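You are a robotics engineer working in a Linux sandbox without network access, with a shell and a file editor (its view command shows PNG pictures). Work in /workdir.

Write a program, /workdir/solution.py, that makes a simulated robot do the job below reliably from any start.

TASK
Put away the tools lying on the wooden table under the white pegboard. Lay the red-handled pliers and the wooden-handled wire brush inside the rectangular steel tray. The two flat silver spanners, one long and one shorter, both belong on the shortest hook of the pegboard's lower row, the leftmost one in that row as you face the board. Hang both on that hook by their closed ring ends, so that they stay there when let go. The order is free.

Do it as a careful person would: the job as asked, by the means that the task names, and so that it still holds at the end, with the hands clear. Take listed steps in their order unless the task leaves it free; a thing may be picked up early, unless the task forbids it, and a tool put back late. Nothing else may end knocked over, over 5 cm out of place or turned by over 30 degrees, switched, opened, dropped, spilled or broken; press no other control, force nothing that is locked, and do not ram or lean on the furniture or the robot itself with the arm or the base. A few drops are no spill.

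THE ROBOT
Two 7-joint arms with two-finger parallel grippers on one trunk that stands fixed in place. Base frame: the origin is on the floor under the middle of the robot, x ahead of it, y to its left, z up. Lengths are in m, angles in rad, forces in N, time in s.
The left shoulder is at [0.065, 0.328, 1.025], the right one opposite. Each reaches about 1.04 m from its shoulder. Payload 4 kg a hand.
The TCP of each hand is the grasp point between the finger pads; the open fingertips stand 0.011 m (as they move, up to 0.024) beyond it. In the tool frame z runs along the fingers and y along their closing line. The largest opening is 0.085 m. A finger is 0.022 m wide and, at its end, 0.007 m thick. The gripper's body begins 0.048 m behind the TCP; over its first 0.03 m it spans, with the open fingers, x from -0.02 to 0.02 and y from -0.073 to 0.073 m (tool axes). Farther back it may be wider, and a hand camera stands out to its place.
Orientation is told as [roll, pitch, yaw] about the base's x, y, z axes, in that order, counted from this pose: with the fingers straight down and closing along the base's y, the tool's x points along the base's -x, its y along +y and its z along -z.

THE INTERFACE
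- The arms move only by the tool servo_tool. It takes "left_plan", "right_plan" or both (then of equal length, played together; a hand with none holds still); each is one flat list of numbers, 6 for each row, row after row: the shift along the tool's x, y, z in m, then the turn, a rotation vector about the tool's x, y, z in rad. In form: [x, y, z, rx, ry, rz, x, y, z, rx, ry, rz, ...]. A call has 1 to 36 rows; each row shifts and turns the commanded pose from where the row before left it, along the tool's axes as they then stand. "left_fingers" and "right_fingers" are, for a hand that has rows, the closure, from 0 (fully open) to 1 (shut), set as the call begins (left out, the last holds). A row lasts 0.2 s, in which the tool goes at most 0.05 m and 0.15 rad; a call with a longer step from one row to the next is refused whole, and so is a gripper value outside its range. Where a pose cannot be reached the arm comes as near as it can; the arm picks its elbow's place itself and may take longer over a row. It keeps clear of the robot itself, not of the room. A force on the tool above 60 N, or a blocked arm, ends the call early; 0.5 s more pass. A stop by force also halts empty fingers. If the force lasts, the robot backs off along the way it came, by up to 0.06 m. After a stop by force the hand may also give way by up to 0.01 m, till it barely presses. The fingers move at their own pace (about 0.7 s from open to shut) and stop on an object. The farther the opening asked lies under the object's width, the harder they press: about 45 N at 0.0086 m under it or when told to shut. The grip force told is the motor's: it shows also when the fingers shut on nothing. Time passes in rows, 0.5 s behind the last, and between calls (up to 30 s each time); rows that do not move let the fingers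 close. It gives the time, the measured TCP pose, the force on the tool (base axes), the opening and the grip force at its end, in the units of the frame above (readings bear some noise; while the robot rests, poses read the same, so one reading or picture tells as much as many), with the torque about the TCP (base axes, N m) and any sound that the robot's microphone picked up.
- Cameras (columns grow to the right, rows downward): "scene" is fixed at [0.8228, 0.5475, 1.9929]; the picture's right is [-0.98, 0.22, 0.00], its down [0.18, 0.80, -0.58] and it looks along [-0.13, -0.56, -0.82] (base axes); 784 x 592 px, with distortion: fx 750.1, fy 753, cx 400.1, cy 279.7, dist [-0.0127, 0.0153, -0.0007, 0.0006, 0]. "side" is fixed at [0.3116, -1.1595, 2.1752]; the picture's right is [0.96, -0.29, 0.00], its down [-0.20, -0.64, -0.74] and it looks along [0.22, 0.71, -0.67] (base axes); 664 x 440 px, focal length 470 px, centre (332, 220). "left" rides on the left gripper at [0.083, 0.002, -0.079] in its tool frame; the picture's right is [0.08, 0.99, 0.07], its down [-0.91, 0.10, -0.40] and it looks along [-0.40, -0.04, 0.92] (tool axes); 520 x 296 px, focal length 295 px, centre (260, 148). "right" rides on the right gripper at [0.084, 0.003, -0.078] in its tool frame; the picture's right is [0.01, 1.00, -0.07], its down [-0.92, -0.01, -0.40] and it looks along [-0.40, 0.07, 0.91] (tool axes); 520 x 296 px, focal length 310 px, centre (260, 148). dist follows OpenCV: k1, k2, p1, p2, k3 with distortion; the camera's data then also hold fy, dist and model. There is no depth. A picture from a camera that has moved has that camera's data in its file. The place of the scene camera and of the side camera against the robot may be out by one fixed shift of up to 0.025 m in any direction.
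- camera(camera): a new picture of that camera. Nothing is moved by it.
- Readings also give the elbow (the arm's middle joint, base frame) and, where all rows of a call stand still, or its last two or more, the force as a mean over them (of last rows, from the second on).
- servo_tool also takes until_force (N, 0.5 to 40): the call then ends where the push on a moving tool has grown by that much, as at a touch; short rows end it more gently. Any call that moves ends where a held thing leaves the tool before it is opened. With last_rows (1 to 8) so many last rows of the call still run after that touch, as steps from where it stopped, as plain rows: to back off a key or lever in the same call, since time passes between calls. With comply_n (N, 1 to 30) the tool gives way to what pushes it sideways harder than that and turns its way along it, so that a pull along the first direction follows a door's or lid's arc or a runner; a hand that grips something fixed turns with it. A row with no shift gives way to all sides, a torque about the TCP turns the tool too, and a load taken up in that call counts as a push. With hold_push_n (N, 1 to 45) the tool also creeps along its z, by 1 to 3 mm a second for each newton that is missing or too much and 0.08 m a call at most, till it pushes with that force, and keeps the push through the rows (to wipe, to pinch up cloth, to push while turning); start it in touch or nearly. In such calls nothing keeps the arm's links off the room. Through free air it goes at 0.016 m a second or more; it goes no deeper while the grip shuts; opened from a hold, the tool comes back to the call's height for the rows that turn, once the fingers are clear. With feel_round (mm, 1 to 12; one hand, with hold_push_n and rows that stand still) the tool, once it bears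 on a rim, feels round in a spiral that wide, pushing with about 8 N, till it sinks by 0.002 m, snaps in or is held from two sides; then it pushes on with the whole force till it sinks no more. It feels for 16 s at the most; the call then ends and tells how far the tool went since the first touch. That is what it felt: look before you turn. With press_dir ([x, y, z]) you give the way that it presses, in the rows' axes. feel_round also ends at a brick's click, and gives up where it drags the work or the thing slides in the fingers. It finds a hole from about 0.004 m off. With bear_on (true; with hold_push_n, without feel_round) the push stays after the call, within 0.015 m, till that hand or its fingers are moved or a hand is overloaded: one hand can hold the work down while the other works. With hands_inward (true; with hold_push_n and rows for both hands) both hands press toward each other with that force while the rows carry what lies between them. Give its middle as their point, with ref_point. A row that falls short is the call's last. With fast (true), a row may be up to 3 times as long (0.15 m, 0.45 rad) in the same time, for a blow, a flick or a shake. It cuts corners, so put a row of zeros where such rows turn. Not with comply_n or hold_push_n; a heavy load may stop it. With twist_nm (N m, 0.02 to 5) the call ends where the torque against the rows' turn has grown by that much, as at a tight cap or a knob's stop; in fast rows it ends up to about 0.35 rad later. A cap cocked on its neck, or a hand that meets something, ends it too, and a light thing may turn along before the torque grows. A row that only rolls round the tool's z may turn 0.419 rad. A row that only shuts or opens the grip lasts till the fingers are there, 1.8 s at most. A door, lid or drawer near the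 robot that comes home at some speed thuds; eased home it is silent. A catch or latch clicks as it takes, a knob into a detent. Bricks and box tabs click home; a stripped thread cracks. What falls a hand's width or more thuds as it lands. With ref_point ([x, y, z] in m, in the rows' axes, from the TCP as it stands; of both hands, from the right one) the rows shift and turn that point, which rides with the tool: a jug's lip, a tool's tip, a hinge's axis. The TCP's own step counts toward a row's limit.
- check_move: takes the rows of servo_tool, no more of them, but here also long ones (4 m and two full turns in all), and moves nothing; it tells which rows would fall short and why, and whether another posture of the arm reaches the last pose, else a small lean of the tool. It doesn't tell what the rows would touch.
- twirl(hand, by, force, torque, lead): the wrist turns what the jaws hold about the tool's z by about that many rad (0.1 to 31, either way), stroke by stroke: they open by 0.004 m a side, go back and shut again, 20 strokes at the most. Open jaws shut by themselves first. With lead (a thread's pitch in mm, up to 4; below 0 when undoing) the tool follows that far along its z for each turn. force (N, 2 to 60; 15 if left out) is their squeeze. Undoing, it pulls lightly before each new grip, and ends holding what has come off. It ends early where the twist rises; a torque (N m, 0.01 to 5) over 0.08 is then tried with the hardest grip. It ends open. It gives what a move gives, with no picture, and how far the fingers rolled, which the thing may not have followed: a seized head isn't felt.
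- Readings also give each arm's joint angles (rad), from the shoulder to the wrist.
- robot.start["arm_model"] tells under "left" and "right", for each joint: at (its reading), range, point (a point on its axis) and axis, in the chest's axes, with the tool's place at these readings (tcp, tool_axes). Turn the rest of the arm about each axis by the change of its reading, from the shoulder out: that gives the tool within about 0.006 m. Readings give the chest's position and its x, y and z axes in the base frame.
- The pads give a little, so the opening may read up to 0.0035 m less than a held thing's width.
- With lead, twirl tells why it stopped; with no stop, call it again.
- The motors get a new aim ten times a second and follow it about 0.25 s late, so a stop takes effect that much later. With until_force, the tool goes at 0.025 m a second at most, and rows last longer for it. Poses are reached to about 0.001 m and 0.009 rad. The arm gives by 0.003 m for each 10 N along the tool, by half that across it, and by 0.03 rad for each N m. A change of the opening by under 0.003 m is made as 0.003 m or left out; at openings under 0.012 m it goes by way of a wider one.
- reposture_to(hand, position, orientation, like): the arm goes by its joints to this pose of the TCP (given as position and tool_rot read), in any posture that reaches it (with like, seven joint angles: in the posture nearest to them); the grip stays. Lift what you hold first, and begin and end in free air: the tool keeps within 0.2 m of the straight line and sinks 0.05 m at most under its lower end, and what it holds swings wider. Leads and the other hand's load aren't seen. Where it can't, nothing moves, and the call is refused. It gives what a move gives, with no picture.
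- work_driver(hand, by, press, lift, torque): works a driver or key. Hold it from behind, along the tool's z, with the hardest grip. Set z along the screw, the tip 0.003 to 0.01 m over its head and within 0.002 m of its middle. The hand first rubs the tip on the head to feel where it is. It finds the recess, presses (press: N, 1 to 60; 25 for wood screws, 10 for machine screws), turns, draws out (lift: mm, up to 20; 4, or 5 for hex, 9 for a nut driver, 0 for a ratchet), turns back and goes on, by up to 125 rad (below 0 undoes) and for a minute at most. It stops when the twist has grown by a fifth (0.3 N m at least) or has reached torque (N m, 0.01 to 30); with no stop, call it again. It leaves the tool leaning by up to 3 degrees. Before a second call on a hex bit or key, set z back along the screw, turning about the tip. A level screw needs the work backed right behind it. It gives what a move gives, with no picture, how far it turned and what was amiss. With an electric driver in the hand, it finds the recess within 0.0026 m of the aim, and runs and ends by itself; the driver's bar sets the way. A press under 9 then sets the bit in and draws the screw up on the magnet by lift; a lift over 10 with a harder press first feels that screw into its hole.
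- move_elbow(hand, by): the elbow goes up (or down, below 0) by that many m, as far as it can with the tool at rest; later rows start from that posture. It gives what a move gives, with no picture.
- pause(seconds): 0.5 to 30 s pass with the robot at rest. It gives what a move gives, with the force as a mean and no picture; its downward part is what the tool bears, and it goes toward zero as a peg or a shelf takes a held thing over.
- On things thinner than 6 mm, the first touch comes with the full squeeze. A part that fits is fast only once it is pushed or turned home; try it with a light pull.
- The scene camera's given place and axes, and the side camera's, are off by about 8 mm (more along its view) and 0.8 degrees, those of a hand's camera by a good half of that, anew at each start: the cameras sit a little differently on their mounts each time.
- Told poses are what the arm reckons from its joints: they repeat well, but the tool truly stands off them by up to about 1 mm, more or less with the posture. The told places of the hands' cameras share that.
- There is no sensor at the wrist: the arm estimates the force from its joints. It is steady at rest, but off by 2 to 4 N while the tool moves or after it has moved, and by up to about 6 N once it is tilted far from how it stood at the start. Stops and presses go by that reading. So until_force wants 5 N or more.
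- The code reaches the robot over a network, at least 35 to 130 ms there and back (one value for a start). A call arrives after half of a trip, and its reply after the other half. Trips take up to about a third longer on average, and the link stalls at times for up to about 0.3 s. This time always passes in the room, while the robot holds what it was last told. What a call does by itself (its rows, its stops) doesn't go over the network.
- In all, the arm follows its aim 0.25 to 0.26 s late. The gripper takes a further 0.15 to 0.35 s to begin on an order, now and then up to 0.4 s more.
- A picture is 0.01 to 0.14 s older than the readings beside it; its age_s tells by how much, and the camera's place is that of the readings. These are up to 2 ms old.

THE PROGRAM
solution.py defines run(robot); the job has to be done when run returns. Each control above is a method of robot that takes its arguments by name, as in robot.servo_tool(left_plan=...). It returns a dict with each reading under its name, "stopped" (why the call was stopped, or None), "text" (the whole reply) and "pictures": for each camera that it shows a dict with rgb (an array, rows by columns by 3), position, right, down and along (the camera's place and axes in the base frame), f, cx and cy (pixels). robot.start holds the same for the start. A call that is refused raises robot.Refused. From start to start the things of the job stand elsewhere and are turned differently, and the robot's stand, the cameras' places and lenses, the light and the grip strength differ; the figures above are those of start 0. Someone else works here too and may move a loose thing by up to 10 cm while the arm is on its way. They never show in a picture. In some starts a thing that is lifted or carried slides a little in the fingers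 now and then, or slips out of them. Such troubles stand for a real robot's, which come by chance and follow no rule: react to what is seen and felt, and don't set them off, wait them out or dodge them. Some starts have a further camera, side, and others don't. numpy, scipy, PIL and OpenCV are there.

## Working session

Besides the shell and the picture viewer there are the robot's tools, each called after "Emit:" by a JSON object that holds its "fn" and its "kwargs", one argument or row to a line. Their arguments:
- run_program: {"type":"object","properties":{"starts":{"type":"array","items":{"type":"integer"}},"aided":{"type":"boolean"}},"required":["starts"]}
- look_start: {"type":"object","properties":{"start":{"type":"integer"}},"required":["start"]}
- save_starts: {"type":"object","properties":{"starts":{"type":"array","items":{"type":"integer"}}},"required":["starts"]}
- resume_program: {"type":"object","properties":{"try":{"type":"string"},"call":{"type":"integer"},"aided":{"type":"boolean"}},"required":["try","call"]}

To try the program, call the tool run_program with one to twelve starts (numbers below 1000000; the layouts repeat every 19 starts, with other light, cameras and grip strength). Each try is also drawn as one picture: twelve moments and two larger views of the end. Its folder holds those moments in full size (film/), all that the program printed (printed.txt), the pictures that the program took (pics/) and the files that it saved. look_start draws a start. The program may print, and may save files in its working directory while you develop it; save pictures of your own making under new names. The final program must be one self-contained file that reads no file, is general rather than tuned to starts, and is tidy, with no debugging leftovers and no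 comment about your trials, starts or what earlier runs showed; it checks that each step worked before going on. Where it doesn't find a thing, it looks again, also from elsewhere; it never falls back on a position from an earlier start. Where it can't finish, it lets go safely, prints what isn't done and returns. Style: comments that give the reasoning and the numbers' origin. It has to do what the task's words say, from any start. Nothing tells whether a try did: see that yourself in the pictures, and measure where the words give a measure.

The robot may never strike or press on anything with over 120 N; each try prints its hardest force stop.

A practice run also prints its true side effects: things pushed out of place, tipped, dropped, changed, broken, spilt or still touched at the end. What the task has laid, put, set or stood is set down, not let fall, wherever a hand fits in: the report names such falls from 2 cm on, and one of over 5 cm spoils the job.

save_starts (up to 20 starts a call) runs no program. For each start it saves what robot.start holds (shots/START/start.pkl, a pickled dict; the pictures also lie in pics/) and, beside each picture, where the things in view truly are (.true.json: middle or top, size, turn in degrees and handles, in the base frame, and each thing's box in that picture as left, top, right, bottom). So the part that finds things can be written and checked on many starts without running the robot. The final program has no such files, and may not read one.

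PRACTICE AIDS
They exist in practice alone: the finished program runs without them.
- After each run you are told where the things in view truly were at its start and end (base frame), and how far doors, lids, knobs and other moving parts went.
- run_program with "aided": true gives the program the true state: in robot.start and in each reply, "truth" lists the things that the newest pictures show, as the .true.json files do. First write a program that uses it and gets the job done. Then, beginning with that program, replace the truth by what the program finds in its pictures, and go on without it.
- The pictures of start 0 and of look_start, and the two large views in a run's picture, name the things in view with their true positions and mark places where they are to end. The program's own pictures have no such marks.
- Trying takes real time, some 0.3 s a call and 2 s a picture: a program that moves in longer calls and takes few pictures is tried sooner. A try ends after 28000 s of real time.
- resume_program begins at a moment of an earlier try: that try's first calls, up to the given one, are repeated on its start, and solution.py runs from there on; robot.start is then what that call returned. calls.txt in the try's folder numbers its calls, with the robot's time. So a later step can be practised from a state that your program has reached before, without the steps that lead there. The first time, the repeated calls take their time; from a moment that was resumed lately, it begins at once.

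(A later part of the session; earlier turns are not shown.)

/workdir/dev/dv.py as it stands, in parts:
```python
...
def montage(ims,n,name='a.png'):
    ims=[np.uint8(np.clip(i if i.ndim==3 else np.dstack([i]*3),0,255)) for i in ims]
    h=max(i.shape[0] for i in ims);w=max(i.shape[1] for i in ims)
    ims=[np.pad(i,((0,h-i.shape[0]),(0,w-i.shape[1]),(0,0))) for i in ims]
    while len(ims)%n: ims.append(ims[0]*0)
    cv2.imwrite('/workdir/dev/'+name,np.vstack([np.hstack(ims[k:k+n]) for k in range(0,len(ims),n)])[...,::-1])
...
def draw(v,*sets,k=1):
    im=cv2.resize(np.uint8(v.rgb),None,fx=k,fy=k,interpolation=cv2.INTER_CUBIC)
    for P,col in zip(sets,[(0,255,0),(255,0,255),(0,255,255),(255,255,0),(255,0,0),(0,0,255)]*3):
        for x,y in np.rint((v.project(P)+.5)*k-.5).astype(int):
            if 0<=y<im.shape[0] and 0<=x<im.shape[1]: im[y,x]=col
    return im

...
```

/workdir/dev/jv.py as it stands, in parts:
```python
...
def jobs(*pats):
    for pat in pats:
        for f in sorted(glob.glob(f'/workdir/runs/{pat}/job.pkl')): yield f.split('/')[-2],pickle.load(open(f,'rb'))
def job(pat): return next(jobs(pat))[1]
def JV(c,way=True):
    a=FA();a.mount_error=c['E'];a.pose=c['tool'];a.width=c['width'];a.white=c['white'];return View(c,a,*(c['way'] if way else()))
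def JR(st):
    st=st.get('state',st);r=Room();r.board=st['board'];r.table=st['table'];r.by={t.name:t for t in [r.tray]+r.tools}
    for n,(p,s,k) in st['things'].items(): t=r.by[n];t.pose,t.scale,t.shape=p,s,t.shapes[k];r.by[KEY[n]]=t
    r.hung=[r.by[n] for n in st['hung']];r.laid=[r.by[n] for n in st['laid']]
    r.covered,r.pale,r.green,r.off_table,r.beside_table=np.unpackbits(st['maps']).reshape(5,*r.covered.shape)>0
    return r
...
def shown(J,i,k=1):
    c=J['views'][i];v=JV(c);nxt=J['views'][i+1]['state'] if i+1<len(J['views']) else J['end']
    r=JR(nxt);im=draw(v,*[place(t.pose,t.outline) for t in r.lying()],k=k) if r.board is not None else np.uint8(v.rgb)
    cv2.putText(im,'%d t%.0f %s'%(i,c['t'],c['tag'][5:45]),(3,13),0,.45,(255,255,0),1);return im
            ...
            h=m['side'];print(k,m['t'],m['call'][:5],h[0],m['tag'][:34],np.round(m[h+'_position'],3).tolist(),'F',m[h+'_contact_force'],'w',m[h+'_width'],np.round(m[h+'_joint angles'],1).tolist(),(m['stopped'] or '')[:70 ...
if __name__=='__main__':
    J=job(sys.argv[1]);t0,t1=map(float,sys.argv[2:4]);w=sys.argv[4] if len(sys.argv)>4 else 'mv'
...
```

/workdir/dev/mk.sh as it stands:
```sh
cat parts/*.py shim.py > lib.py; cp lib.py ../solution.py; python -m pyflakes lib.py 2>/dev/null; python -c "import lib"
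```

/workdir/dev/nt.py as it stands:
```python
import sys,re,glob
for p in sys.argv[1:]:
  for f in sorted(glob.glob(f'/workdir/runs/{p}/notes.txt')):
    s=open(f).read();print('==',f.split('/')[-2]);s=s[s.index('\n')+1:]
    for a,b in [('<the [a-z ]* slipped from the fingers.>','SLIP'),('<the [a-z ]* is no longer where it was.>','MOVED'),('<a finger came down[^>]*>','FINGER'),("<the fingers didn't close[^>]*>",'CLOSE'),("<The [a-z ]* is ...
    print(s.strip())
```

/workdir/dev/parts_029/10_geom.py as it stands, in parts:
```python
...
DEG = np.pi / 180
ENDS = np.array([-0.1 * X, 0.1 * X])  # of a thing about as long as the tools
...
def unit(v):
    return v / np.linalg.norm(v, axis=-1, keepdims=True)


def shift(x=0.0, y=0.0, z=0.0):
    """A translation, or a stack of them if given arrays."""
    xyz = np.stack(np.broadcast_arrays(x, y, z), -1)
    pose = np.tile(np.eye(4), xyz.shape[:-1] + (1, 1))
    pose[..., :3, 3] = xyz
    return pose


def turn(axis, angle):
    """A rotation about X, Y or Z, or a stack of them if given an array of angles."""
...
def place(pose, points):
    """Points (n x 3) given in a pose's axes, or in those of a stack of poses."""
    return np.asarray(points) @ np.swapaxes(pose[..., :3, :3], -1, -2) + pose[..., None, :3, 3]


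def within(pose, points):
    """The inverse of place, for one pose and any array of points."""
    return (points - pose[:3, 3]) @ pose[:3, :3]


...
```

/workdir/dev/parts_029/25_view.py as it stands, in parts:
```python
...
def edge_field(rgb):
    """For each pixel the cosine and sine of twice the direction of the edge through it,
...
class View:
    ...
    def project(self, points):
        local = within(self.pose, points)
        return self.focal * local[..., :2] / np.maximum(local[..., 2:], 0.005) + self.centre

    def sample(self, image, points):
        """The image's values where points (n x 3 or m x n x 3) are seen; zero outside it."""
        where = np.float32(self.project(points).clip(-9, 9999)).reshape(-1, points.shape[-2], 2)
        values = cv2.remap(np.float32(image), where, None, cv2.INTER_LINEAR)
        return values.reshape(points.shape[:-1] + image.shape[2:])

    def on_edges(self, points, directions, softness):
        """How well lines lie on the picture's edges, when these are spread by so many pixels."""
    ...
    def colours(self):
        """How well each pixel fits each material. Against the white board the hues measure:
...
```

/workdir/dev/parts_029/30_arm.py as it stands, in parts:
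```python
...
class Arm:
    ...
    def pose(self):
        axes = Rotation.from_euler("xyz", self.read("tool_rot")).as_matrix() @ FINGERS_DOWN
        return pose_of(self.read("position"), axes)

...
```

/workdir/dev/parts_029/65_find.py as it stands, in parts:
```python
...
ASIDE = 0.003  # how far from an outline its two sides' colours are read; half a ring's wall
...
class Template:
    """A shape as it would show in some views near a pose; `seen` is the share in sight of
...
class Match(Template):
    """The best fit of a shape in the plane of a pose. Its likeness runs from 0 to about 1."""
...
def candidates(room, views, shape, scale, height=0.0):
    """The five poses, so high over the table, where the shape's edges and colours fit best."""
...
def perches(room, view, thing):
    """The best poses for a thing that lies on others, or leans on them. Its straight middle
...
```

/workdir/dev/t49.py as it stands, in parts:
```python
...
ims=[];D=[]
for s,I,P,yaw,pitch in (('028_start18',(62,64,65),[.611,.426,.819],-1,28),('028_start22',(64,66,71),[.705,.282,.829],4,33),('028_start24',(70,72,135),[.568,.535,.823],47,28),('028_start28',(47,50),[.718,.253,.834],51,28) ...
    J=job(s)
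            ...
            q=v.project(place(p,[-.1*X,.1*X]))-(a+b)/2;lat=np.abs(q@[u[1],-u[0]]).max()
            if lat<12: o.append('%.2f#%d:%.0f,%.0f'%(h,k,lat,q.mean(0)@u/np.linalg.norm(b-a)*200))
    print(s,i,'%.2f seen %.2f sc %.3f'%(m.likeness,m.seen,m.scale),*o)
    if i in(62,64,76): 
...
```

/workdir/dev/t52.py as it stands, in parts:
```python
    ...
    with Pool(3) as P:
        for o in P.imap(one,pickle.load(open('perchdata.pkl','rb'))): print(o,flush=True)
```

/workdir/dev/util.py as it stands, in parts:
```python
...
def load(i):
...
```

```bash
cd /workdir/dev; sh mk.sh; for s in 22 26 28 33 40; do echo "== $s"; tail -n +2 ../runs/029_start$s/notes.txt | sed 's/ slipped from the fingers/ slip/; s/the \(short spanner\|long spanner\|pliers\|wire brush\)//g' | cut -c1-260; done; for s in 18 24 30; do grep -o "hung [0-9/]*" ../runs/029_start$s/notes.txt | xargs; done
```

```text
== 22
wire brush @156 0.90 layR45(5) 0.94/1 0.87/1 w30.1 0.90/0 STOP@232  < slip.> 
wire brush @234 wide 3d 0.76 [ 0 -2] 0.83 layR-22(5) 0.75/1 0.71/1 w30.7 0.60/2 DROP h0.06 < slip.> 
wire brush @285 wide 3d 0.84 [ 4 -2] 0.89 layR-22(4) 0.84/3 0.73/1 w30.1 0.67/3 STOP@326  < slip.> 
wire brush @329 wide 3d 0.84 [ 3 -1] 0.90 layR-22(5) 0.82/2 0.72/1 w30.1 0.63/3 STOP@366  < slip.> 
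wire brush @369 wide 3d 0.84 [ 3 -1] 0.89 layR-22(5) 0.82/2 0.71/1 w30.1 0.64/2 tray 0.72/0 dz2 
pliers @430 0.93 layR0(0) 0.92/4 0.91/1 z-1.7 w48.7 0.87/2 DROP h0.17 < slip.> 
pliers @497 wide 3d 0.91 [0 3] 0.92 layR18(5) 0.94/2 0.89/2 z0.1 w53.3 0.82/2 tray 0.76/2 dz2 
short spanner @594 0.69 layR18(8) 0.76/2 0.82/2 z0.4 w18.0 0.80/1 DROP h0.18 < slip.> 
short spanner @663 wide 3d 0.67 [-1 -1] 0.74 layR18(8) 0.74/0 0.78/1 z0.3 w18.0 0.77/5 dz0 
short spanner @726 0.70 hangL50(1) 0.81/1 0.58/0 z-0.2 w17.7 0.42/1 ring 0.16 [-22   6 -12] put back STOP@792  <'s ring isn't to be seen in the hand.> 
short spanner @806 wide hung 0/0 all 3d 0.39 [83 65] 3d 0.37 [84 64] 3d 0.40 [110  87] <The short spanner isn't to be seen on the table.> 
long spanner @1155 0.74 hangL50(1) 0.82/2 0.83/1 z0.2 w22.9 0.83/1 STOP@1224  < slip.> 
long spanner @1226 wide 3d 0.61 [ 0 -1] 0.76 dragL-22(22) hung 0/0 
short spanner @1308 wide hung 0/0 all <The short spanner isn't to be seen on the table.> 
long spanner @1505 wide hung 0/0 all 3d 0.61 [0 0] 0.75 dragL0(22) 0.76/3 0.72/11 z-0.1 w50.5 slid 40/40 
long spanner @1709 3d 0.66 [ 0 -1] 0.75 hangL50(1) 0.85/4 0.78/0 z0.3 w22.9 0.75/1 ring 0.55 [0 0 1] ring 0.48 [0 0 0] bear 6 True -8 hung 37/50 hung 38/50 
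short spanner @1838 wide hung 38/49 all 3d 0.35 [26 59] <The short spanner isn't to be seen on the table.> hung 38/49 <Not put away: short spanner.> 
== 26
wire brush @172 0.87 layR18(1) 0.93/2 0.86/1 w29.7 0.56/3 STOP@245  < slip.> 
wire brush @248 wide 3d 0.85 [ 6 -1] 0.86 layR18(1) 0.94/1 0.85/1 w29.7 0.57/5 STOP@287  < slip.> 
wire brush @293 wide 3d 0.84 [ 8 -1] 0.84 layR-22(1) 0.84/2 0.52/2 w29.7 0.42/3 DROP h0.21 < slip.> 
wire brush @353 wide 3d 0.81 [5 1] 0.87 rakeR45(192) 
pliers @371 0.91 layR18(2) 0.91/1 0.78/3 z1.6 w48.9 0.73/3 DROP h0.18 < slip.> 
pliers @416 wide 3d 0.52 [ 1 26] 0.67 layR18(3) 0.45/5 0.43/4 notouch w15.7 <the fingers didn't close on  as planned.> 
pliers @489 3d 0.66 [ 4 -8] 0.68 layR0(1) 0.74/2 0.63/4 z3.8 z3.8 w49.1 0.54/5 tray 0.69/1 dz-2 
short spanner @589 0.68 hangL46(2) 0.70/4 0.75/0 z-0.2 w17.5 0.73/0 ring 0.52 [-2  1  2] DROP h0.66 < slip.> 
short spanner @647 wide hung 0/0 all 3d 0.30 [87 66] <The short spanner isn't to be seen on the table.> 
long spanner @785 wide hung 0/0 all <The long spanner isn't to be seen on the table.> hung 0/0 
wire brush @993 3d 0.81 [4 0] 0.87 rakeR33(197) 
short spanner @1022 3d 0.34 [99 64] wide 3d 0.35 [63 96] hung 0/0 all <The short spanner isn't to be seen on the table.> 
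long spanner @1202 3d 0.69 [ 0 -1] 0.69 layR0(10) 0.65/5 0.70/4 z0.4 w23.2 0.71/2 STOP@1305  < slip.> 
long spanner @1308 wide 3d 0.71 [-1 -1] 0.70 layR0(10) 0.65/4 0.70/3 z0.3 w23.2 0.72/1 DROP h0.03 STOP@1424  < slip.> 
long spanner @1426 wide 3d 0.75 [0 0] 0.70 hangL50(4) 0.86/5 0.85/0 z-0.1 w22.4 0.80/1 ring 0.53 [-1  0  2] ring 0.50 [ 1  0 -1] bear 6 True -8 hung 37/48 hung 34/48 
wire brush @1575 3d 0.81 [ 4 -1] 0.87 rakeR45(192) 
short spanner @1605 wide hung 35/48 all <The short spanner isn't to be seen on the table.> hung 35/44 <Not put away: wire brush, short spanner.> 
== 28
wire brush @155 0.87 layR33(2) 0.86/2 0.83/0 w30.1 0.87/1 DROP h0.19 < slip.> 
wire brush @235 wide 3d 0.77 [41  5] 0.74 layR33(11) 0.79/1 0.77/1 w19.6 0.87/2 REFUSED tray 0.67/1 dz3 
pliers @317 0.90 layR0(0) 0.88/2 0.88/0 z-0.6 w48.8 0.87/2 DROP h0.18 < slip.> 
pliers @355 wide 3d 0.87 [0 7] 0.92 layR18(1) 0.89/1 0.78/1 z-0.2 w48.8 0.73/2 tray 0.76/2 dz2 
short spanner @433 0.74 hangL50(2) 0.77/3 0.76/1 z0.9 w17.6 0.71/1 DROP h0.64 < slip.> 
short spanner @487 wide hung 0/0 all <The short spanner isn't to be seen on the table.> 
long spanner @549 0.73 hangL50(2) 0.80/1 0.84/3 z0.8 w22.9 0.84/1 DROP h0.50 < slip.> 
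long spanner @636 wide 3d 0.75 [1 1] 0.73 hangL50(1) 0.85/4 0.67/1 z0.6 w22.9 0.48/1 ring 0.53 [-1  0  0] ring 0.48 [1 0 1] bear 6 True -8 hung 36/48 hung 36/47 
short spanner @773 wide hung 36/47 all <The short spanner isn't to be seen on the table.> hung 36/48 
short spanner @922 wide hung 36/48 all <The short spanner isn't to be seen on the table.> hung 36/48 <Not put away: short spanner.> 
== 33
wire brush @161 0.83 layR0(1) 0.86/6 0.79/1 w29.5 0.52/1 DROP h0.19 < slip.> 
wire brush @234 wide 3d 0.85 [8 4] 0.84 layR0(1) 0.73/3 0.33/12 w29.5 0.71/2 tray 0.81/1 dz3 
pliers @308 0.92 layR0(0) 0.95/2 0.92/0 z0.6 w49.1 0.85/3 tray 0.72/0 dz2 
short spanner @355 0.73 hangL42(2) 0.76/2 0.78/1 z-0.0 w17.3 0.76/2 DROP h0.03 STOP@410  < slip.> 
short spanner @413 wide 3d 0.80 [0 0] 0.77 hangL42(2) 0.80/3 0.84/0 z0.1 w17.6 0.84/1 DROP h0.66 < slip.> 
short spanner @490 wide hung 0/0 all 3d 0.35 [ 54 134] <The short spanner isn't to be seen on the table.> 
long spanner @678 0.81 hangL46(4) 0.85/6 0.78/2 z0.0 w22.9 0.78/3 DROP h0.29 < slip.> 
long spanner @766 wide 3d 0.82 [ 0 -1] 0.85 hangL46(4) 0.84/5 0.86/1 z0.1 w22.3 0.86/1 ring 0.54 [-3  0  6] ring 0.44 [1 0 0] bear 6 True -8 hung 36/50 hung 34/49 
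short spanner @937 wide hung 36/49 all <The short spanner isn't to be seen on the table.> hung 36/48 
short spanner @1155 wide hung 35/48 all <The short spanner isn't to be seen on the table.> hung 34/49 <Not put away: short spanner.> 
== 40
wire brush @167 0.92 layL45(8) 0.87/4 0.74/1 w30.0 0.80/2 DROP h0.25 < slip.> 
wire brush @241 wide 3d 0.81 [-10  45] 0.85 layL45(8) 0.91/1 0.93/1 w30.0 0.86/4 tray 0.68/2 dz0 
pliers @310 0.93 layL33(6) 0.87/1 0.81/1 z-1.4 w48.5 0.77/1 DROP h0.21 < slip.> 
pliers @352 wide 3d 0.78 [-4 11] 0.81 shutL0(0) 0.83/4 0.83/0 notouch 
pliers @418 3d 0.89 [3 8] 0.92 layL33(6) 0.86/2 0.81/2 z0.1 w48.8 0.78/4 tray 0.64/1 dz-2 
short spanner @498 0.68 layL0(7) 0.69/2 0.71/5 z0.3 w18.2 0.80/1 DROP h0.17 < slip.> 
short spanner @543 wide 3d 0.66 [7 2] 0.74 hangL50(2) 0.74/3 0.74/1 z0.3 w17.5 0.75/1 ring 0.54 [-2  0  0] ring 0.39 [ 2 -1  0] bear 6 True -5 hung 28/0 
long spanner @629 0.68 layL0(8) 0.62/2 0.77/4 z0.1 w23.1 0.83/1 DROP h0.18 < slip.> 
long spanner @669 wide 3d 0.68 [3 4] 0.72 hangL50(2) 0.83/3 0.80/1 z-0.1 w22.4 0.76/1 ring 0.56 [ 1 -1  0] ring 0.48 [0 0 0] bear 6 True -6 hung 46/41 hung 46/42 
short spanner @785 wide hung 46/42 all <The short spanner isn't to be seen on the table.> hung 47/40 
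short spanner @905 wide hung 46/39 all <The short spanner isn't to be seen on the table.> hung 46/41 <Not put away: short spanner.> 
hung 29/0 hung 48/43 hung 48/40
hung 37/42 hung 38/42 hung 60/38 hung 61/39
hung 0/0 hung 27/0 hung 47/40 hung 48/39
```

```bash
cd /workdir/dev; cat > t55.py <<'E'
from jv import *
J=job(sys.argv[1]);t0,t1=map(float,sys.argv[2:4]);Vs=J['views']
for i,c in enumerate(Vs):
    if t0<=c['t']<=t1:
        st=Vs[i+1]['state'] if i+1<len(Vs) else J['end']
        print(i,'%.0f'%c['t'],c['tag'][5:30],*['%s:%s'%(n[0],'-' if p is None else (p[:3,3]*100).round().astype(int)) for n,(p,_,_) in st['things'].items() if 'span' in n])
E
python t55.py 029_start22 760 1160; python t55.py 029_start26 640 1000
```

```text
== 029_start22
B @156 .90 layR45(5) .94/1 .87/1 w30.1 .90/0 STOP@232 SLIP 
B @234 wide 3d .76 [0 -2] .83 layR-22(5) .75/1 .71/1 w30.7 .60/2 DROP h0.06 SLIP 
B @285 wide 3d .84 [4 -2] .89 layR-22(4) .84/3 .73/1 w30.1 .67/3 STOP@326 SLIP 
B @329 wide 3d .84 [3 -1] .90 layR-22(5) .82/2 .72/1 w30.1 .63/3 STOP@366 SLIP 
B @369 wide 3d .84 [3 -1] .89 layR-22(5) .82/2 .71/1 w30.1 .64/2 dz2 
P @430 .93 layR0(0) .92/4 .91/1 z-1.7 w48.7 .87/2 DROP h0.17 SLIP 
P @497 wide 3d .91 [0 3] .92 layR18(5) .94/2 .89/2 z0.1 w53.3 .82/2 dz2 
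S @594 .69 layR18(8) .76/2 .82/2 z0.4 w18.0 .80/1 DROP h0.18 SLIP 
S @663 wide 3d .67 [-1 -1] .74 layR18(8) .74/0 .78/1 z0.3 w18.0 .77/5 dz0 
S @726 .70 hangL50(1) .81/1 .58/0 z-.2 w17.7 .42/1 r0.16 put back STOP@792 NORING 
S @806 wide hung 0/0 all 3d .39 [83 65] 3d .37 [84 64] 3d .40 [110 87] UNSEEN 
L @1155 .74 hangL50(1) .82/2 .83/1 z0.2 w22.9 .83/1 STOP@1224 SLIP 
L @1226 wide 3d .61 [0 -1] .76 dragL-22(22) hung 0/0 
S @1308 wide hung 0/0 all UNSEEN 
L @1505 wide hung 0/0 all 3d .61 [0 0] .75 dragL0(22) .76/3 .72/11 z-.1 w50.5 slid 40/40 
L @1709 3d .66 [0 -1] .75 hangL50(1) .85/4 .78/0 z0.3 w22.9 .75/1 r0.55 r0.48 ok hung 37/50 hung 38/50 
S @1838 wide hung 38/49 all 3d .35 [26 59] UNSEEN hung 38/49 <Not put away: S.>
74 761 see_again aim_anew reach_ s:[78 -5 75] l:[60  2 75]
75 768 see_again pick_up s:- l:[60  2 75]
76 790 see_ring hang s:[79 -5 75] l:[60  2 75]
77 825 look look_closely find s:[79 -5 75] l:[60  2 75]
78 842 look look_closely find s:- l:[60  2 75]
79 855 find s:- l:[60  2 75]
80 876 inspect_hook find s:- l:[60  2 75]
81 882 look_over_table find s:- l:[60  2 75]
82 885 look_over_table find s:- l:[60  2 75]
83 889 look_over_table find s:- l:[60  2 75]
84 909 look_over_table find s:- l:[60  2 75]
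85 912 look_over_table find s:- l:[60  2 75]
86 915 look_over_table find s:- l:[60  2 75]
87 919 look_over_table find s:[61  7 86] l:[60  2 75]
88 971 look look_closely find s:[58  2 83] l:[60  2 75]
89 984 look look_closely find s:[59  2 85] l:[60  2 75]
90 996 look look_closely find s:[58  1 83] l:[60  2 75]
91 1016 look look_closely find s:[96 31 80] l:[60  2 75]
92 1041 look look_closely find s:[95 30 84] l:[60  2 75]
93 1057 look look_closely find s:[59 -4 86] l:[60  2 75]
94 1094 look look_closely find s:[ 62 -40  83] l:[60  2 75]
95 1128 look look_closely find s:[ 74 -34  79] l:[60  2 75]
96 1155 look look_closely find s:- l:[60  2 75]
== 029_start26
B @172 .87 layR18(1) .93/2 .86/1 w29.7 .56/3 STOP@245 SLIP 
B @248 wide 3d .85 [6 -1] .86 layR18(1) .94/1 .85/1 w29.7 .57/5 STOP@287 SLIP 
B @293 wide 3d .84 [8 -1] .84 layR-22(1) .84/2 .52/2 w29.7 .42/3 DROP h0.21 SLIP 
B @353 wide 3d .81 [5 1] .87 rakeR45(192) 
P @371 .91 layR18(2) .91/1 .78/3 z1.6 w48.9 .73/3 DROP h0.18 SLIP 
P @416 wide 3d .52 [1 26] .67 layR18(3) .45/5 .43/4 notouch w15.7 CLOSE 
P @489 3d .66 [4 -8] .68 layR0(1) .74/2 .63/4 z3.8 z3.8 w49.1 .54/5 dz-2 
S @589 .68 hangL46(2) .70/4 .75/0 z-.2 w17.5 .73/0 r0.52 DROP h0.66 SLIP 
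S @647 wide hung 0/0 all 3d .30 [87 66] UNSEEN 
L @785 wide hung 0/0 all UNSEEN hung 0/0 
B @993 3d .81 [4 0] .87 rakeR33(197) 
S @1022 3d .34 [99 64] wide 3d .35 [63 96] hung 0/0 all UNSEEN 
L @1202 3d .69 [0 -1] .69 layR0(10) .65/5 .70/4 z0.4 w23.2 .71/2 STOP@1305 SLIP 
L @1308 wide 3d .71 [-1 -1] .70 layR0(10) .65/4 .70/3 z0.3 w23.2 .72/1 DROP h0.03 STOP@1424 SLIP 
L @1426 wide 3d .75 [0 0] .70 hangL50(4) .86/5 .85/0 z-.1 w22.4 .80/1 r0.53 r0.50 ok hung 37/48 hung 34/48 
B @1575 3d .81 [4 -1] .87 rakeR45(192) 
S @1605 wide hung 35/48 all UNSEEN hung 35/44 <Not put away: B, S.>
61 656 find s:- l:[50  0 77]
62 670 inspect_hook find s:- l:[50  0 77]
63 676 look_over_table find s:- l:[50  0 77]
64 679 look_over_table find s:- l:[50  0 77]
65 681 look_over_table find s:- l:[50  0 77]
66 702 look_over_table find s:- l:[50  0 77]
67 704 look_over_table find s:- l:[50  0 77]
68 707 look_over_table find s:- l:[50  0 77]
69 711 look_over_table find s:[51 -7 88] l:[50  0 77]
70 748 look look_closely find s:[50 -1 85] l:-
71 785 look look_closely find s:- l:-
72 835 find s:[49  0 87] l:-
73 866 inspect_hook find s:[49  0 87] l:-
74 873 look_over_table find s:[49  0 87] l:-
75 876 look_over_table find s:[49  0 87] l:-
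76 878 look_over_table find s:[49  0 87] l:-
77 895 look_over_table find s:[49  0 87] l:-
78 898 look_over_table find s:[49  0 87] l:-
79 901 look_over_table find s:[49  0 87] l:-
80 904 look_over_table find s:[49  0 87] l:[ 67 -49  84]
81 939 look look_closely find s:[49  0 87] l:-
82 965 look look_closely find s:[49  0 87] l:[ 48 -51  75]
83 993 inspect_hook s:[49  0 87] l:[ 48 -51  75]
```

```bash
cd /workdir/dev; mv nt.py notes.py; rm -rf __pycache__/nt.*; cat > t56.py <<'E'
from jv import *
ims=[]
for a in sys.argv[1:]:
    s,I=a.split(':');J=job(s)
    ims+=[shown(J,int(i)) for i in I.split(',')]
montage(ims,3)
E
python t55.py 029_start28 485 550 | head -4;python t55.py 029_start33 488 600 | head -12; python t56.py 029_start22:75,76,92,93 029_start26:61 029_start28:41
```

```text
47 491 find s:- l:[52 16 77]
48 511 inspect_hook find s:- l:[52 16 77]
49 519 look_over_table find s:- l:[52 16 77]
50 522 look_over_table find s:- l:[52 16 77]
48 499 find s:- l:[56 -9 75]
49 516 inspect_hook find s:- l:[56 -9 75]
50 522 look_over_table find s:- l:[56 -9 75]
51 524 look_over_table find s:- l:[56 -9 75]
52 545 look_over_table find s:- l:[56 -9 75]
53 548 look_over_table find s:- l:[56 -9 75]
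54 551 look_over_table find s:- l:[56 -9 75]
55 554 look_over_table find s:- l:[56 -9 75]
56 557 look_over_table find s:[93 28 83] l:[56 -9 75]
```

View /workdir/dev/a.png

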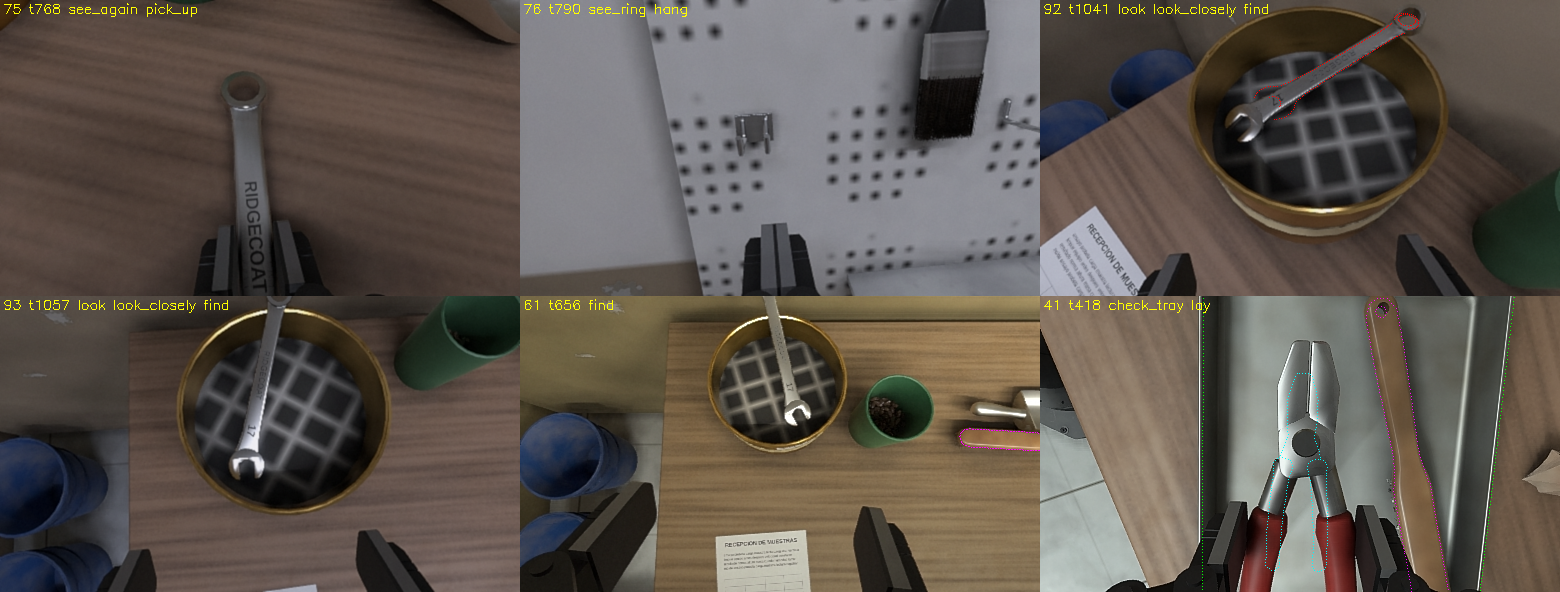

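```bash
cd /workdir/dev; python t56.py 029_start22:93 029_start26:65 029_start28:47 029_start33:48,50,51,52,55,56; python - <<'E'
from jv import *
J=job('029_start22');ms=[m for m in J['moves'] if m['call']=='camera']
for x in ms[92]['truth']: print({k:v for k,v in x.items() if k not in('box',)})
E
```

```text
{'name': 'pliers', 'centre': [0.65, -0.48, 0.766], 'size': [0.173, 0.04, 0.016], 'yaw': 54.0, 'tilt': 1, 'foot_top_z': [0.757, 0.776], 'handles': [[0.621, -0.509, 0.766]]}
{'name': 'sample tray', 'centre': [0.68, -0.465, 0.777], 'size': [0.3, 0.22, 0.045], 'yaw': -119.0, 'tilt': 0, 'foot_top_z': [0.755, 0.8]}
{'name': 'wire brush', 'centre': [0.725, -0.483, 0.779], 'size': [0.266, 0.03, 0.04], 'yaw': 77.0, 'tilt': 0, 'foot_top_z': [0.759, 0.799], 'handles': [[0.708, -0.557, 0.792]]}
{'name': 'spanner', 'centre': [0.602, 0.02, 0.76], 'size': [0.264, 0.051, 0.014], 'yaw': 94.0, 'tilt': 1, 'foot_top_z': [0.752, 0.769], 'handles': [[0.603, 0.022, 0.76]]}
{'name': 'bottom left pegboard hook', 'top': [1.006, 0.306, 1.417], 'size': [0.006, 0.025], 'yaw': -85.0}
{'name': 'spanner', 'centre': [0.913, 0.3, 0.855], 'size': [0.215, 0.039, 0.011], 'yaw': 170.0, 'tilt': 18, 'foot_top_z': [0.815, 0.894], 'handles': [[0.912, 0.301, 0.854]]}
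{'name': 'sieve with pan', 'centre': [0.885, 0.277, 0.815], 'size': [0.209, 0.209, 0.12], 'yaw': -117.0, 'tilt': 0, 'foot_top_z': [0.755, 0.874]}
{'name': 'chippings beaker', 'centre': [0.983, 0.069, 0.815], 'size': [0.09, 0.09, 0.12], 'yaw': 48.0, 'tilt': 0, 'foot_top_z': [0.755, 0.875]}
{'name': 'intake form', 'centre': [0.563, 0.282, 0.755], 'corners': [[0.448, 0.339, 0.755], [0.47, 0.193, 0.755], [0.678, 0.224, 0.755], [0.656, 0.371, 0.755]], 'top_z': 0.756, 'own_corners': [[0.448, 0.339, 0.755], [0.47, 0.193, 0.755], [0.678, 0.224, 0.755], [0.656, 0.371, 0.755]], 'lies_open': 1.0}
{'name': 'sample scoop', 'centre': [1.032, -0.096, 0.775], 'size': [0.203, 0.077, 0.041], 'yaw': 63.0, 'tilt': 0, 'foot_top_z': [0.755, 0.796], 'handles': [[1.058, -0.041, 0.779]]}
```

View /workdir/dev/a.png

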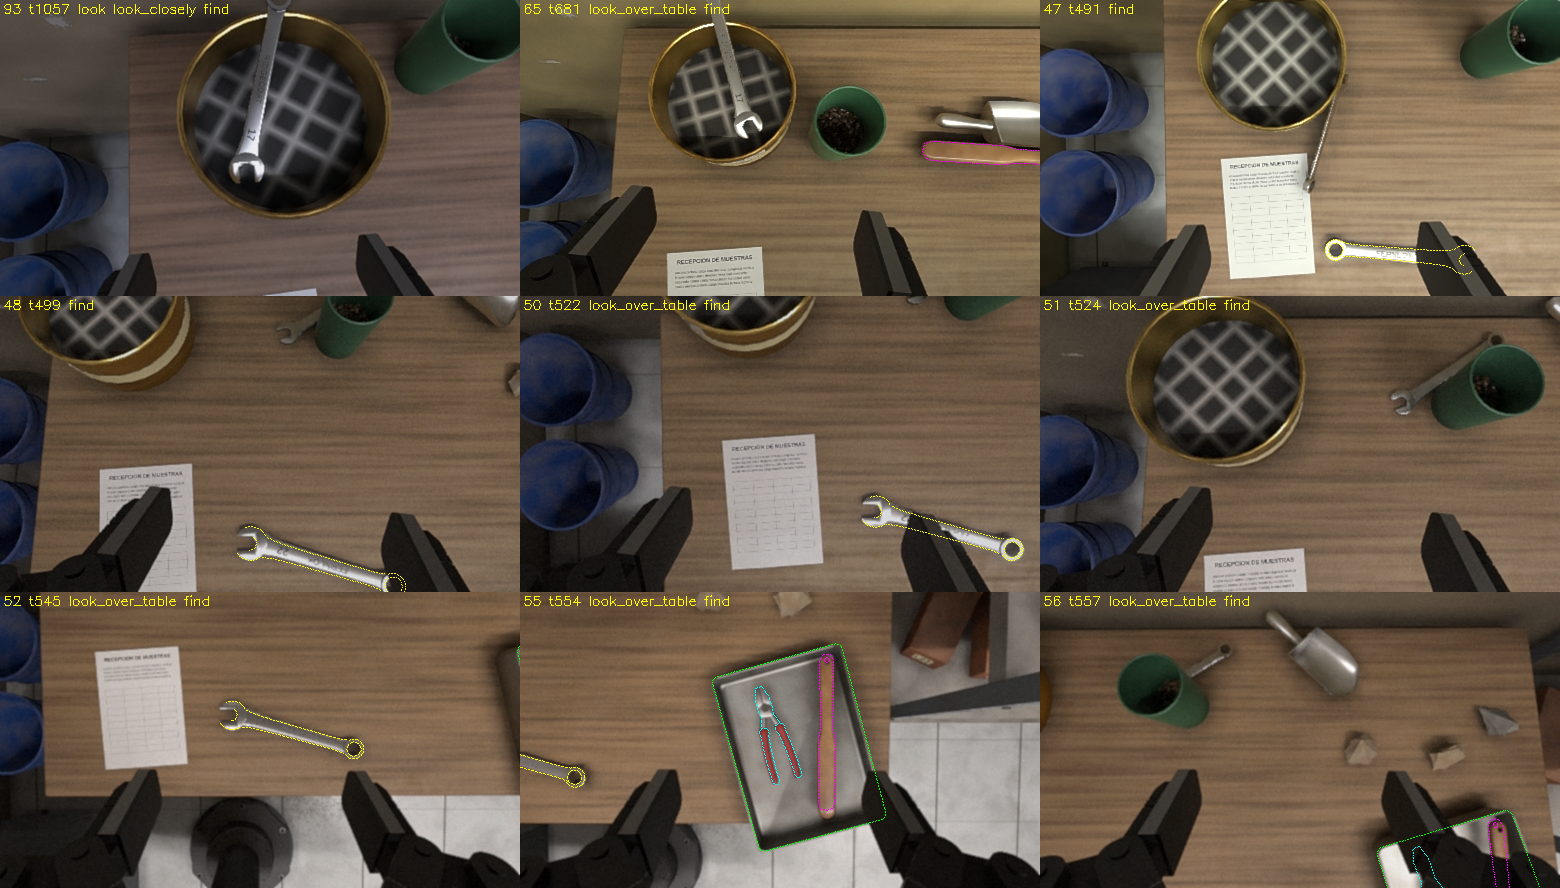

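```bash
cd /workdir/dev; cat > t57.py <<'E'
from jv import *
for s,J in jobs('025_*','026_*','027_*','028_*','029_*'):
    M=[m for m in J['moves'] if 'refused' not in m];o=[];t0=None;n=0
    for m in M:
        h=m['side']
        if 'pick_up' in m['tag'] and m['call']=='servo_tool': t0=m['t'];w=m[h+'_width']
        if m.get('stopped') and 'held thing' in m['stopped'] and t0:
            p=np.array(m[h+'_position']);o.append('%s%s t%.0f h%.2f x%.2f'%('SLBP'[np.argmin(abs(w-np.array([.0175,.023,.03,.049])))],'h' if 'hang' in m['tag'] else '',m['t']-t0,p[2]-J['end']['table'],within(J['end']['board'],p)[0]));t0=None
    if o: print(s[:3],s[9:],' | '.join(o))
E
python t57.py
```

```text
025 0 B t1 h0.16 x-0.41 | Lh t2 h0.17 x-0.54 | Lh t2 h0.17 x-0.54
025 2 B t1 h0.14 x-0.40 | Lh t19 h0.59 x-0.11
026 1 P t4 h0.21 x-0.48 | B t2 h0.16 x-0.33
026 10 B t23 h0.06 x-0.39
026 11 Lh t1 h0.12 x-0.49 | S t0 h0.04 x-0.42
026 12 Lh t1 h0.12 x-0.52 | Sh t5 h0.51 x-0.41
026 15 B t28 h0.09 x-0.29 | B t2 h0.19 x-0.30 | S t0 h0.06 x-0.30
027 1 L t2 h0.18 x-0.48 | L t1 h0.14 x-0.40 | L t1 h0.14 x-0.38 | L t2 h0.16 x-0.35 | L t2 h0.16 x-0.32 | L t2 h0.15 x-0.28 | P t2 h0.14 x-0.28
027 12 L t12 h0.17 x-0.52
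027 18 B t0 h0.04 x-0.55 | Lh t6 h0.36 x-0.33
027 20 L t2 h0.16 x-0.49 | L t1 h0.16 x-0.44 | L t2 h0.16 x-0.40 | L t1 h0.14 x-0.35 | L t2 h0.16 x-0.33 | L t2 h0.16 x-0.28 | L t1 h0.16 x-0.58 | L t2 h0.14 x-0.60 | L t2 h0.16 x-0.61 | L t2 h0.16 x-0.62
027 8 Sh t2 h0.17 x-0.42 | Sh t1 h0.14 x-0.42
028 18 B t2 h0.20 x-0.46 | Lh t2 h0.17 x-0.49 | Sh t1 h0.13 x-0.39
028 22 L t1 h0.17 x-0.45
028 26 S t0 h0.04 x-0.52 | S t0 h0.04 x-0.52 | S t0 h0.04 x-0.45
028 30 B t3 h0.19 x-0.30 | B t0 h0.04 x-0.59 | P t1 h0.06 x-0.47 | P t11 h0.11 x-0.48
028 33 B t0 h0.04 x-0.56
029 18 B t0 h0.05 x-0.42
029 22 B t2 h0.18 x-0.30 | B t2 h0.18 x-0.34 | B t2 h0.19 x-0.34 | S t22 h0.66 x-0.19 | Lh t5 h0.43 x-0.31
029 26 B t2 h0.18 x-0.33 | B t1 h0.14 x-0.32 | L t2 h0.17 x-0.57 | L t15 h0.17 x-0.44
029 30 P t5 h0.17 x-0.47 | S t0 h0.05 x-0.46 | P t2 h0.18 x-0.47 | Sh t2 h0.18 x-0.42 | Sh t1 h0.16 x-0.42
029 33 Sh t12 h0.28 x-0.37
```

```bash
cd /workdir/dev; cat > t58.py <<'E'
from jv import *
D=[d for d in pickle.load(open('perchdata.pkl','rb')) if d[0][:3]!='029' and d[0]!='028_start33']
for s,I,P,yaw,pitch in (('029_start22',(92,93),[.913,.3,.855],-10,18),('029_start33',(51,),[.989,-.076,.756],-52,0)):
    J=job(s)
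    for i in I: D.append((s,i,J['views'][i],shift(*P)@turn(Z,yaw*DEG)@turn(Y,-pitch*DEG)@shift(z=-.0055)))
J=job('028_start33');ms=[m for m in J['moves'] if m['call']=='camera']
for i in (76,92,101): print([(x['centre'],x['yaw'],x['tilt'],x['size'][0]) for x in ms[i]['truth'] if 'span' in x['name']])
pickle.dump(D,open('perchdata2.pkl','wb'));ims=[]
for s,i,c,T in D[-3:]:
    v=JV(c);room=JR(c);th=room.by['short spanner'];m=Match([v],th.shape,T,th.scale)
    a,b=v.project(place(m.pose,ENDS));u=unit(b-a);o=[]
    for h in (0,0.02,.06,.1):
        for k,p in enumerate(candidates(room,[v],th.shape,1.,h)):
            q=v.project(place(p,ENDS))-(a+b)/2;lat=np.abs(q@[u[1],-u[0]]).max()
            if lat<12: o.append('%.2f#%d:%.0f,%.0f'%(h,k,lat,q.mean(0)@u/np.linalg.norm(b-a)*200))
    print(s,i,'%.2f seen %.2f sc %.3f'%(m.likeness,m.seen,m.scale),*o)
    ims+=[draw(v,place(m.pose,th.outline),k=1),v.colours[...,0]*255,np.linalg.norm(edge_field(v.rgb),axis=2)*255]
montage(ims[:3]+ims[6:],3)
E
python t58.py
```

```text
[([0.88, 0.228, 0.857], -176.0, 15, 0.264), ([0.668, -0.128, 0.756], 107.0, 1, 0.215)]
[([0.88, 0.228, 0.857], -176.0, 15, 0.264), ([1.038, 0.205, 1.311], -157.0, 88, 0.215)]
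[([0.88, 0.228, 0.857], -176.0, 15, 0.264), ([1.038, 0.205, 1.311], -157.0, 88, 0.215)]
029_start22 92 0.43 seen 1.00 sc 0.992 0.00#0:6,-38 0.00#1:1,-31 0.02#0:6,-31 0.02#1:11,-42 0.06#0:1,-15 0.06#1:3,4 0.10#0:2,10 0.10#1:7,15
029_start22 93 0.68 seen 0.27 sc 1.000 0.00#2:3,-29 0.00#3:3,0 0.02#0:3,-25 0.02#2:4,4 0.06#0:3,-18 0.10#2:3,-6
029_start33 51 0.26 seen 1.00 sc 1.006 0.00#0:1,1 0.00#1:1,4 0.02#0:1,2 0.02#1:2,5 0.06#1:6,10
```

View /workdir/dev/a.png

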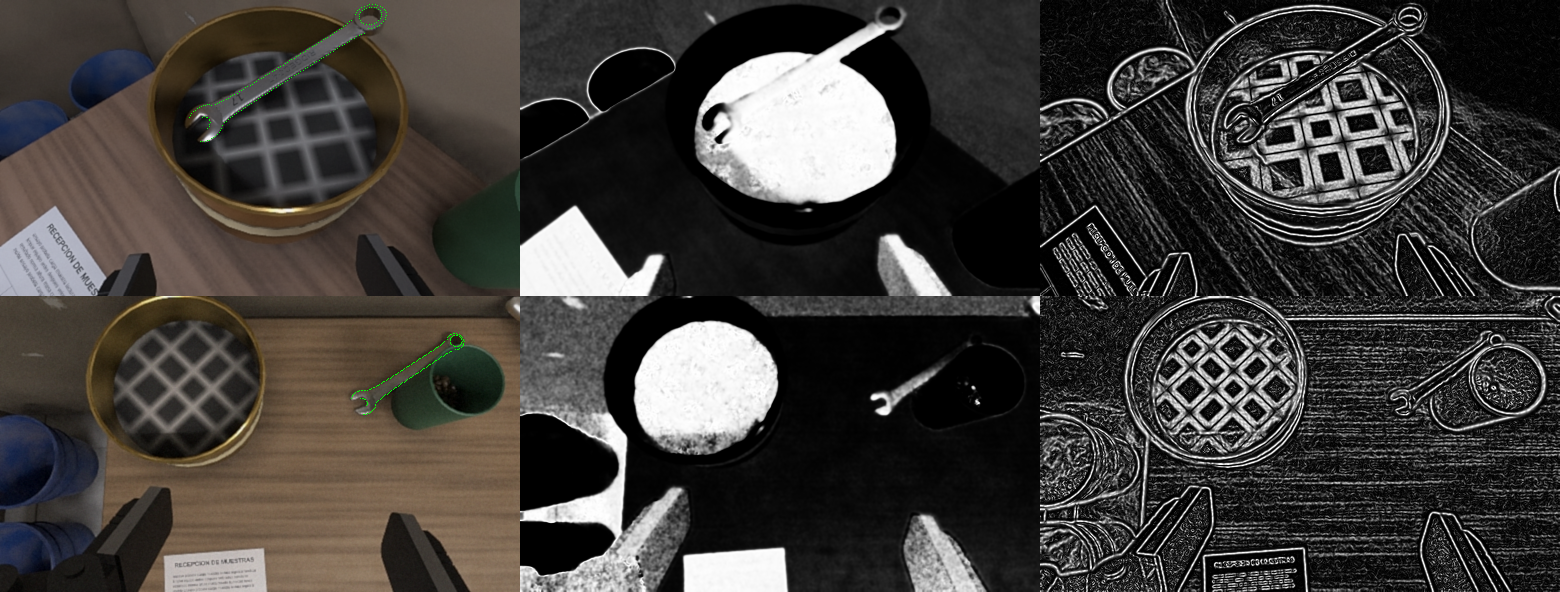

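```bash
cd /workdir/dev; cat > t59.py <<'E'
from jv import *
from multiprocessing import Pool
MODE=[0];_fit=Template.fit
def fit(self, poses, scales, softness):
    shape = self.shape
    scaled = shape.points * np.reshape(scales, (-1, 1, 1))
    points, *sides = (place(poses, scaled + side * ASIDE * shape.outward) for side in (0, -1, 1))
    directions = shape.directions @ np.swapaxes(poses[:, :3, :3], 1, 2)
    own = np.s_[:, np.arange(len(shape.colours)), shape.colours]
    fit = np.zeros(points.shape[:2])
    for view, weight in self.views:
        edge = view.on_edges(points, directions, softness)
        if MODE[0]==1: fit+=weight*edge;continue
        inner, outer = (view.sample(view.colours, side)[own] for side in sides)
        step = np.subtract(*(view.sample(view.light, side) for side in sides))
        outer *= 1 - inner * (1 - np.exp(-(step / 0.4) ** 2))
        f=(edge * (0.25 + 0.45 * inner) + 0.5 * (inner - outer))
        fit += weight * (f if MODE[0]==0 else .7*edge+.4*(inner-outer).clip(0))
    parts = np.maximum(fit @ shape.parts.T / self.shares, 0.01)
    return np.exp(np.log(parts) @ self.shares / self.shares.sum())
Template.fit=fit
def one(a):
    s,i,c,T=a;v=JV(c);room=JR(c);th=room.by['short spanner' if s[:3]=='029' else 'long spanner'];o='%s %3d'%(s,i)
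    oth=[t for t in room.spanners if t is not th and t.pose is not None]
    for k in (1,2):
        MODE[0]=k;m=Match([v],th.shape,T,1.0)
        ms=[Match([v],th.shape,p,th.scale) for p in perches(room,v,th)+candidates(room,[v],th.shape,th.scale)]
        ms=[x for x in ms if x.seen>.6]
        d=lambda x,y:np.linalg.norm(v.project(x.pose[:3,3])-v.project(y.pose[:3,3]))
        kind=[0 if np.abs(v.project(place(x.pose,ENDS))-v.project(place(m.pose,ENDS))).max()<8 else 1 if d(x,m)<40 else 3 if oth and d(x,oth[0])<40 else 2 for x in ms]
        o+=' | T%.2f hit%.2f own%.2f false%.2f'%(m.likeness,*(max([x.likeness for x,g in zip(ms,kind) if g==q],default=0) for q in range(3)))
    return o.replace('0.00','  - ').replace('0.','.')
if __name__=='__main__':
    cv2.setNumThreads(1);D=pickle.load(open('perchdata2.pkl','rb'))
    if not any(d[0]=='028_start33' for d in D):
        J=job('028_start33');MODE[0]=1
        for i in (76,92,101):
            c=J['views'][i];sh=JR(c).by['long spanner'].shape
            D.append(('028_start33',i,c,max((shift(.88,.228,.857)@turn(Z,y*DEG)@turn(Y,p*DEG)@shift(z=-.007) for y in(4,-176) for p in(15,-15)),key=lambda T:Match([JV(c)],sh,T,1.).likeness)))
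        pickle.dump(D,open('perchdata2.pkl','wb'))
    with Pool(2) as P:
        for o in P.imap(one,D): print(o,flush=True)
E
OMP_NUM_THREADS=1 timeout 570 python t59.py
```

```text
028_start18  62 | T.32 hit.27 own.30 false.22 | T.47 hit.48 own.42 false.35
028_start18  64 | T.32 hit.33 own.29 false.21 | T.47 hit.47 own.36 false.33
028_start18  65 | T.34 hit  -  own.23 false  -  | T.45 hit  -  own.35 false  - 
028_start22  64 | T.39 hit.42 own.29 false  -  | T.55 hit.56 own.42 false  - 
028_start22  66 | T.38 hit  -  own.18 false.17 | T.48 hit  -  own.24 false.18
028_start22  71 | T.39 hit  -  own.28 false.11 | T.49 hit  -  own.39 false.18
028_start24  70 | T.41 hit.42 own.26 false.26 | T.58 hit.59 own.39 false.35
028_start24  72 | T.32 hit  -  own.17 false  -  | T.44 hit  -  own.24 false  - 
028_start24 135 | T.40 hit.41 own.30 false.22 | T.56 hit.57 own.46 false.34
028_start28  47 | T.41 hit.41 own.34 false  -  | T.58 hit.59 own.47 false  - 
028_start28  50 | T.38 hit.34 own.29 false  -  | T.54 hit.55 own.45 false  - 
027_start18  40 | T.37 hit.36 own.31 false.18 | T.58 hit.59 own.42 false.32
027_start18  44 | T.37 hit  -  own.24 false.21 | T.58 hit  -  own.42 false.22
029_start22  92 | T.36 hit  -  own.38 false  -  | T.45 hit  -  own.48 false  - 
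029_start22  93 | T.43 hit  -  own.35 false  -  | T.62 hit  -  own.46 false  - 
029_start33  51 | T.38 hit.39 own.26 false.30 | T.38 hit.39 own.25 false.40
028_start33  76 | T.48 hit  -  own.31 false.21 | T.45 hit  -  own.41 false.22
028_start33  92 | T.49 hit  -  own.30 false.15 | T.46 hit  -  own.41 false.23
028_start33 101 | T.48 hit  -  own.30 false.21 | T.45 hit  -  own.41 false.31
```

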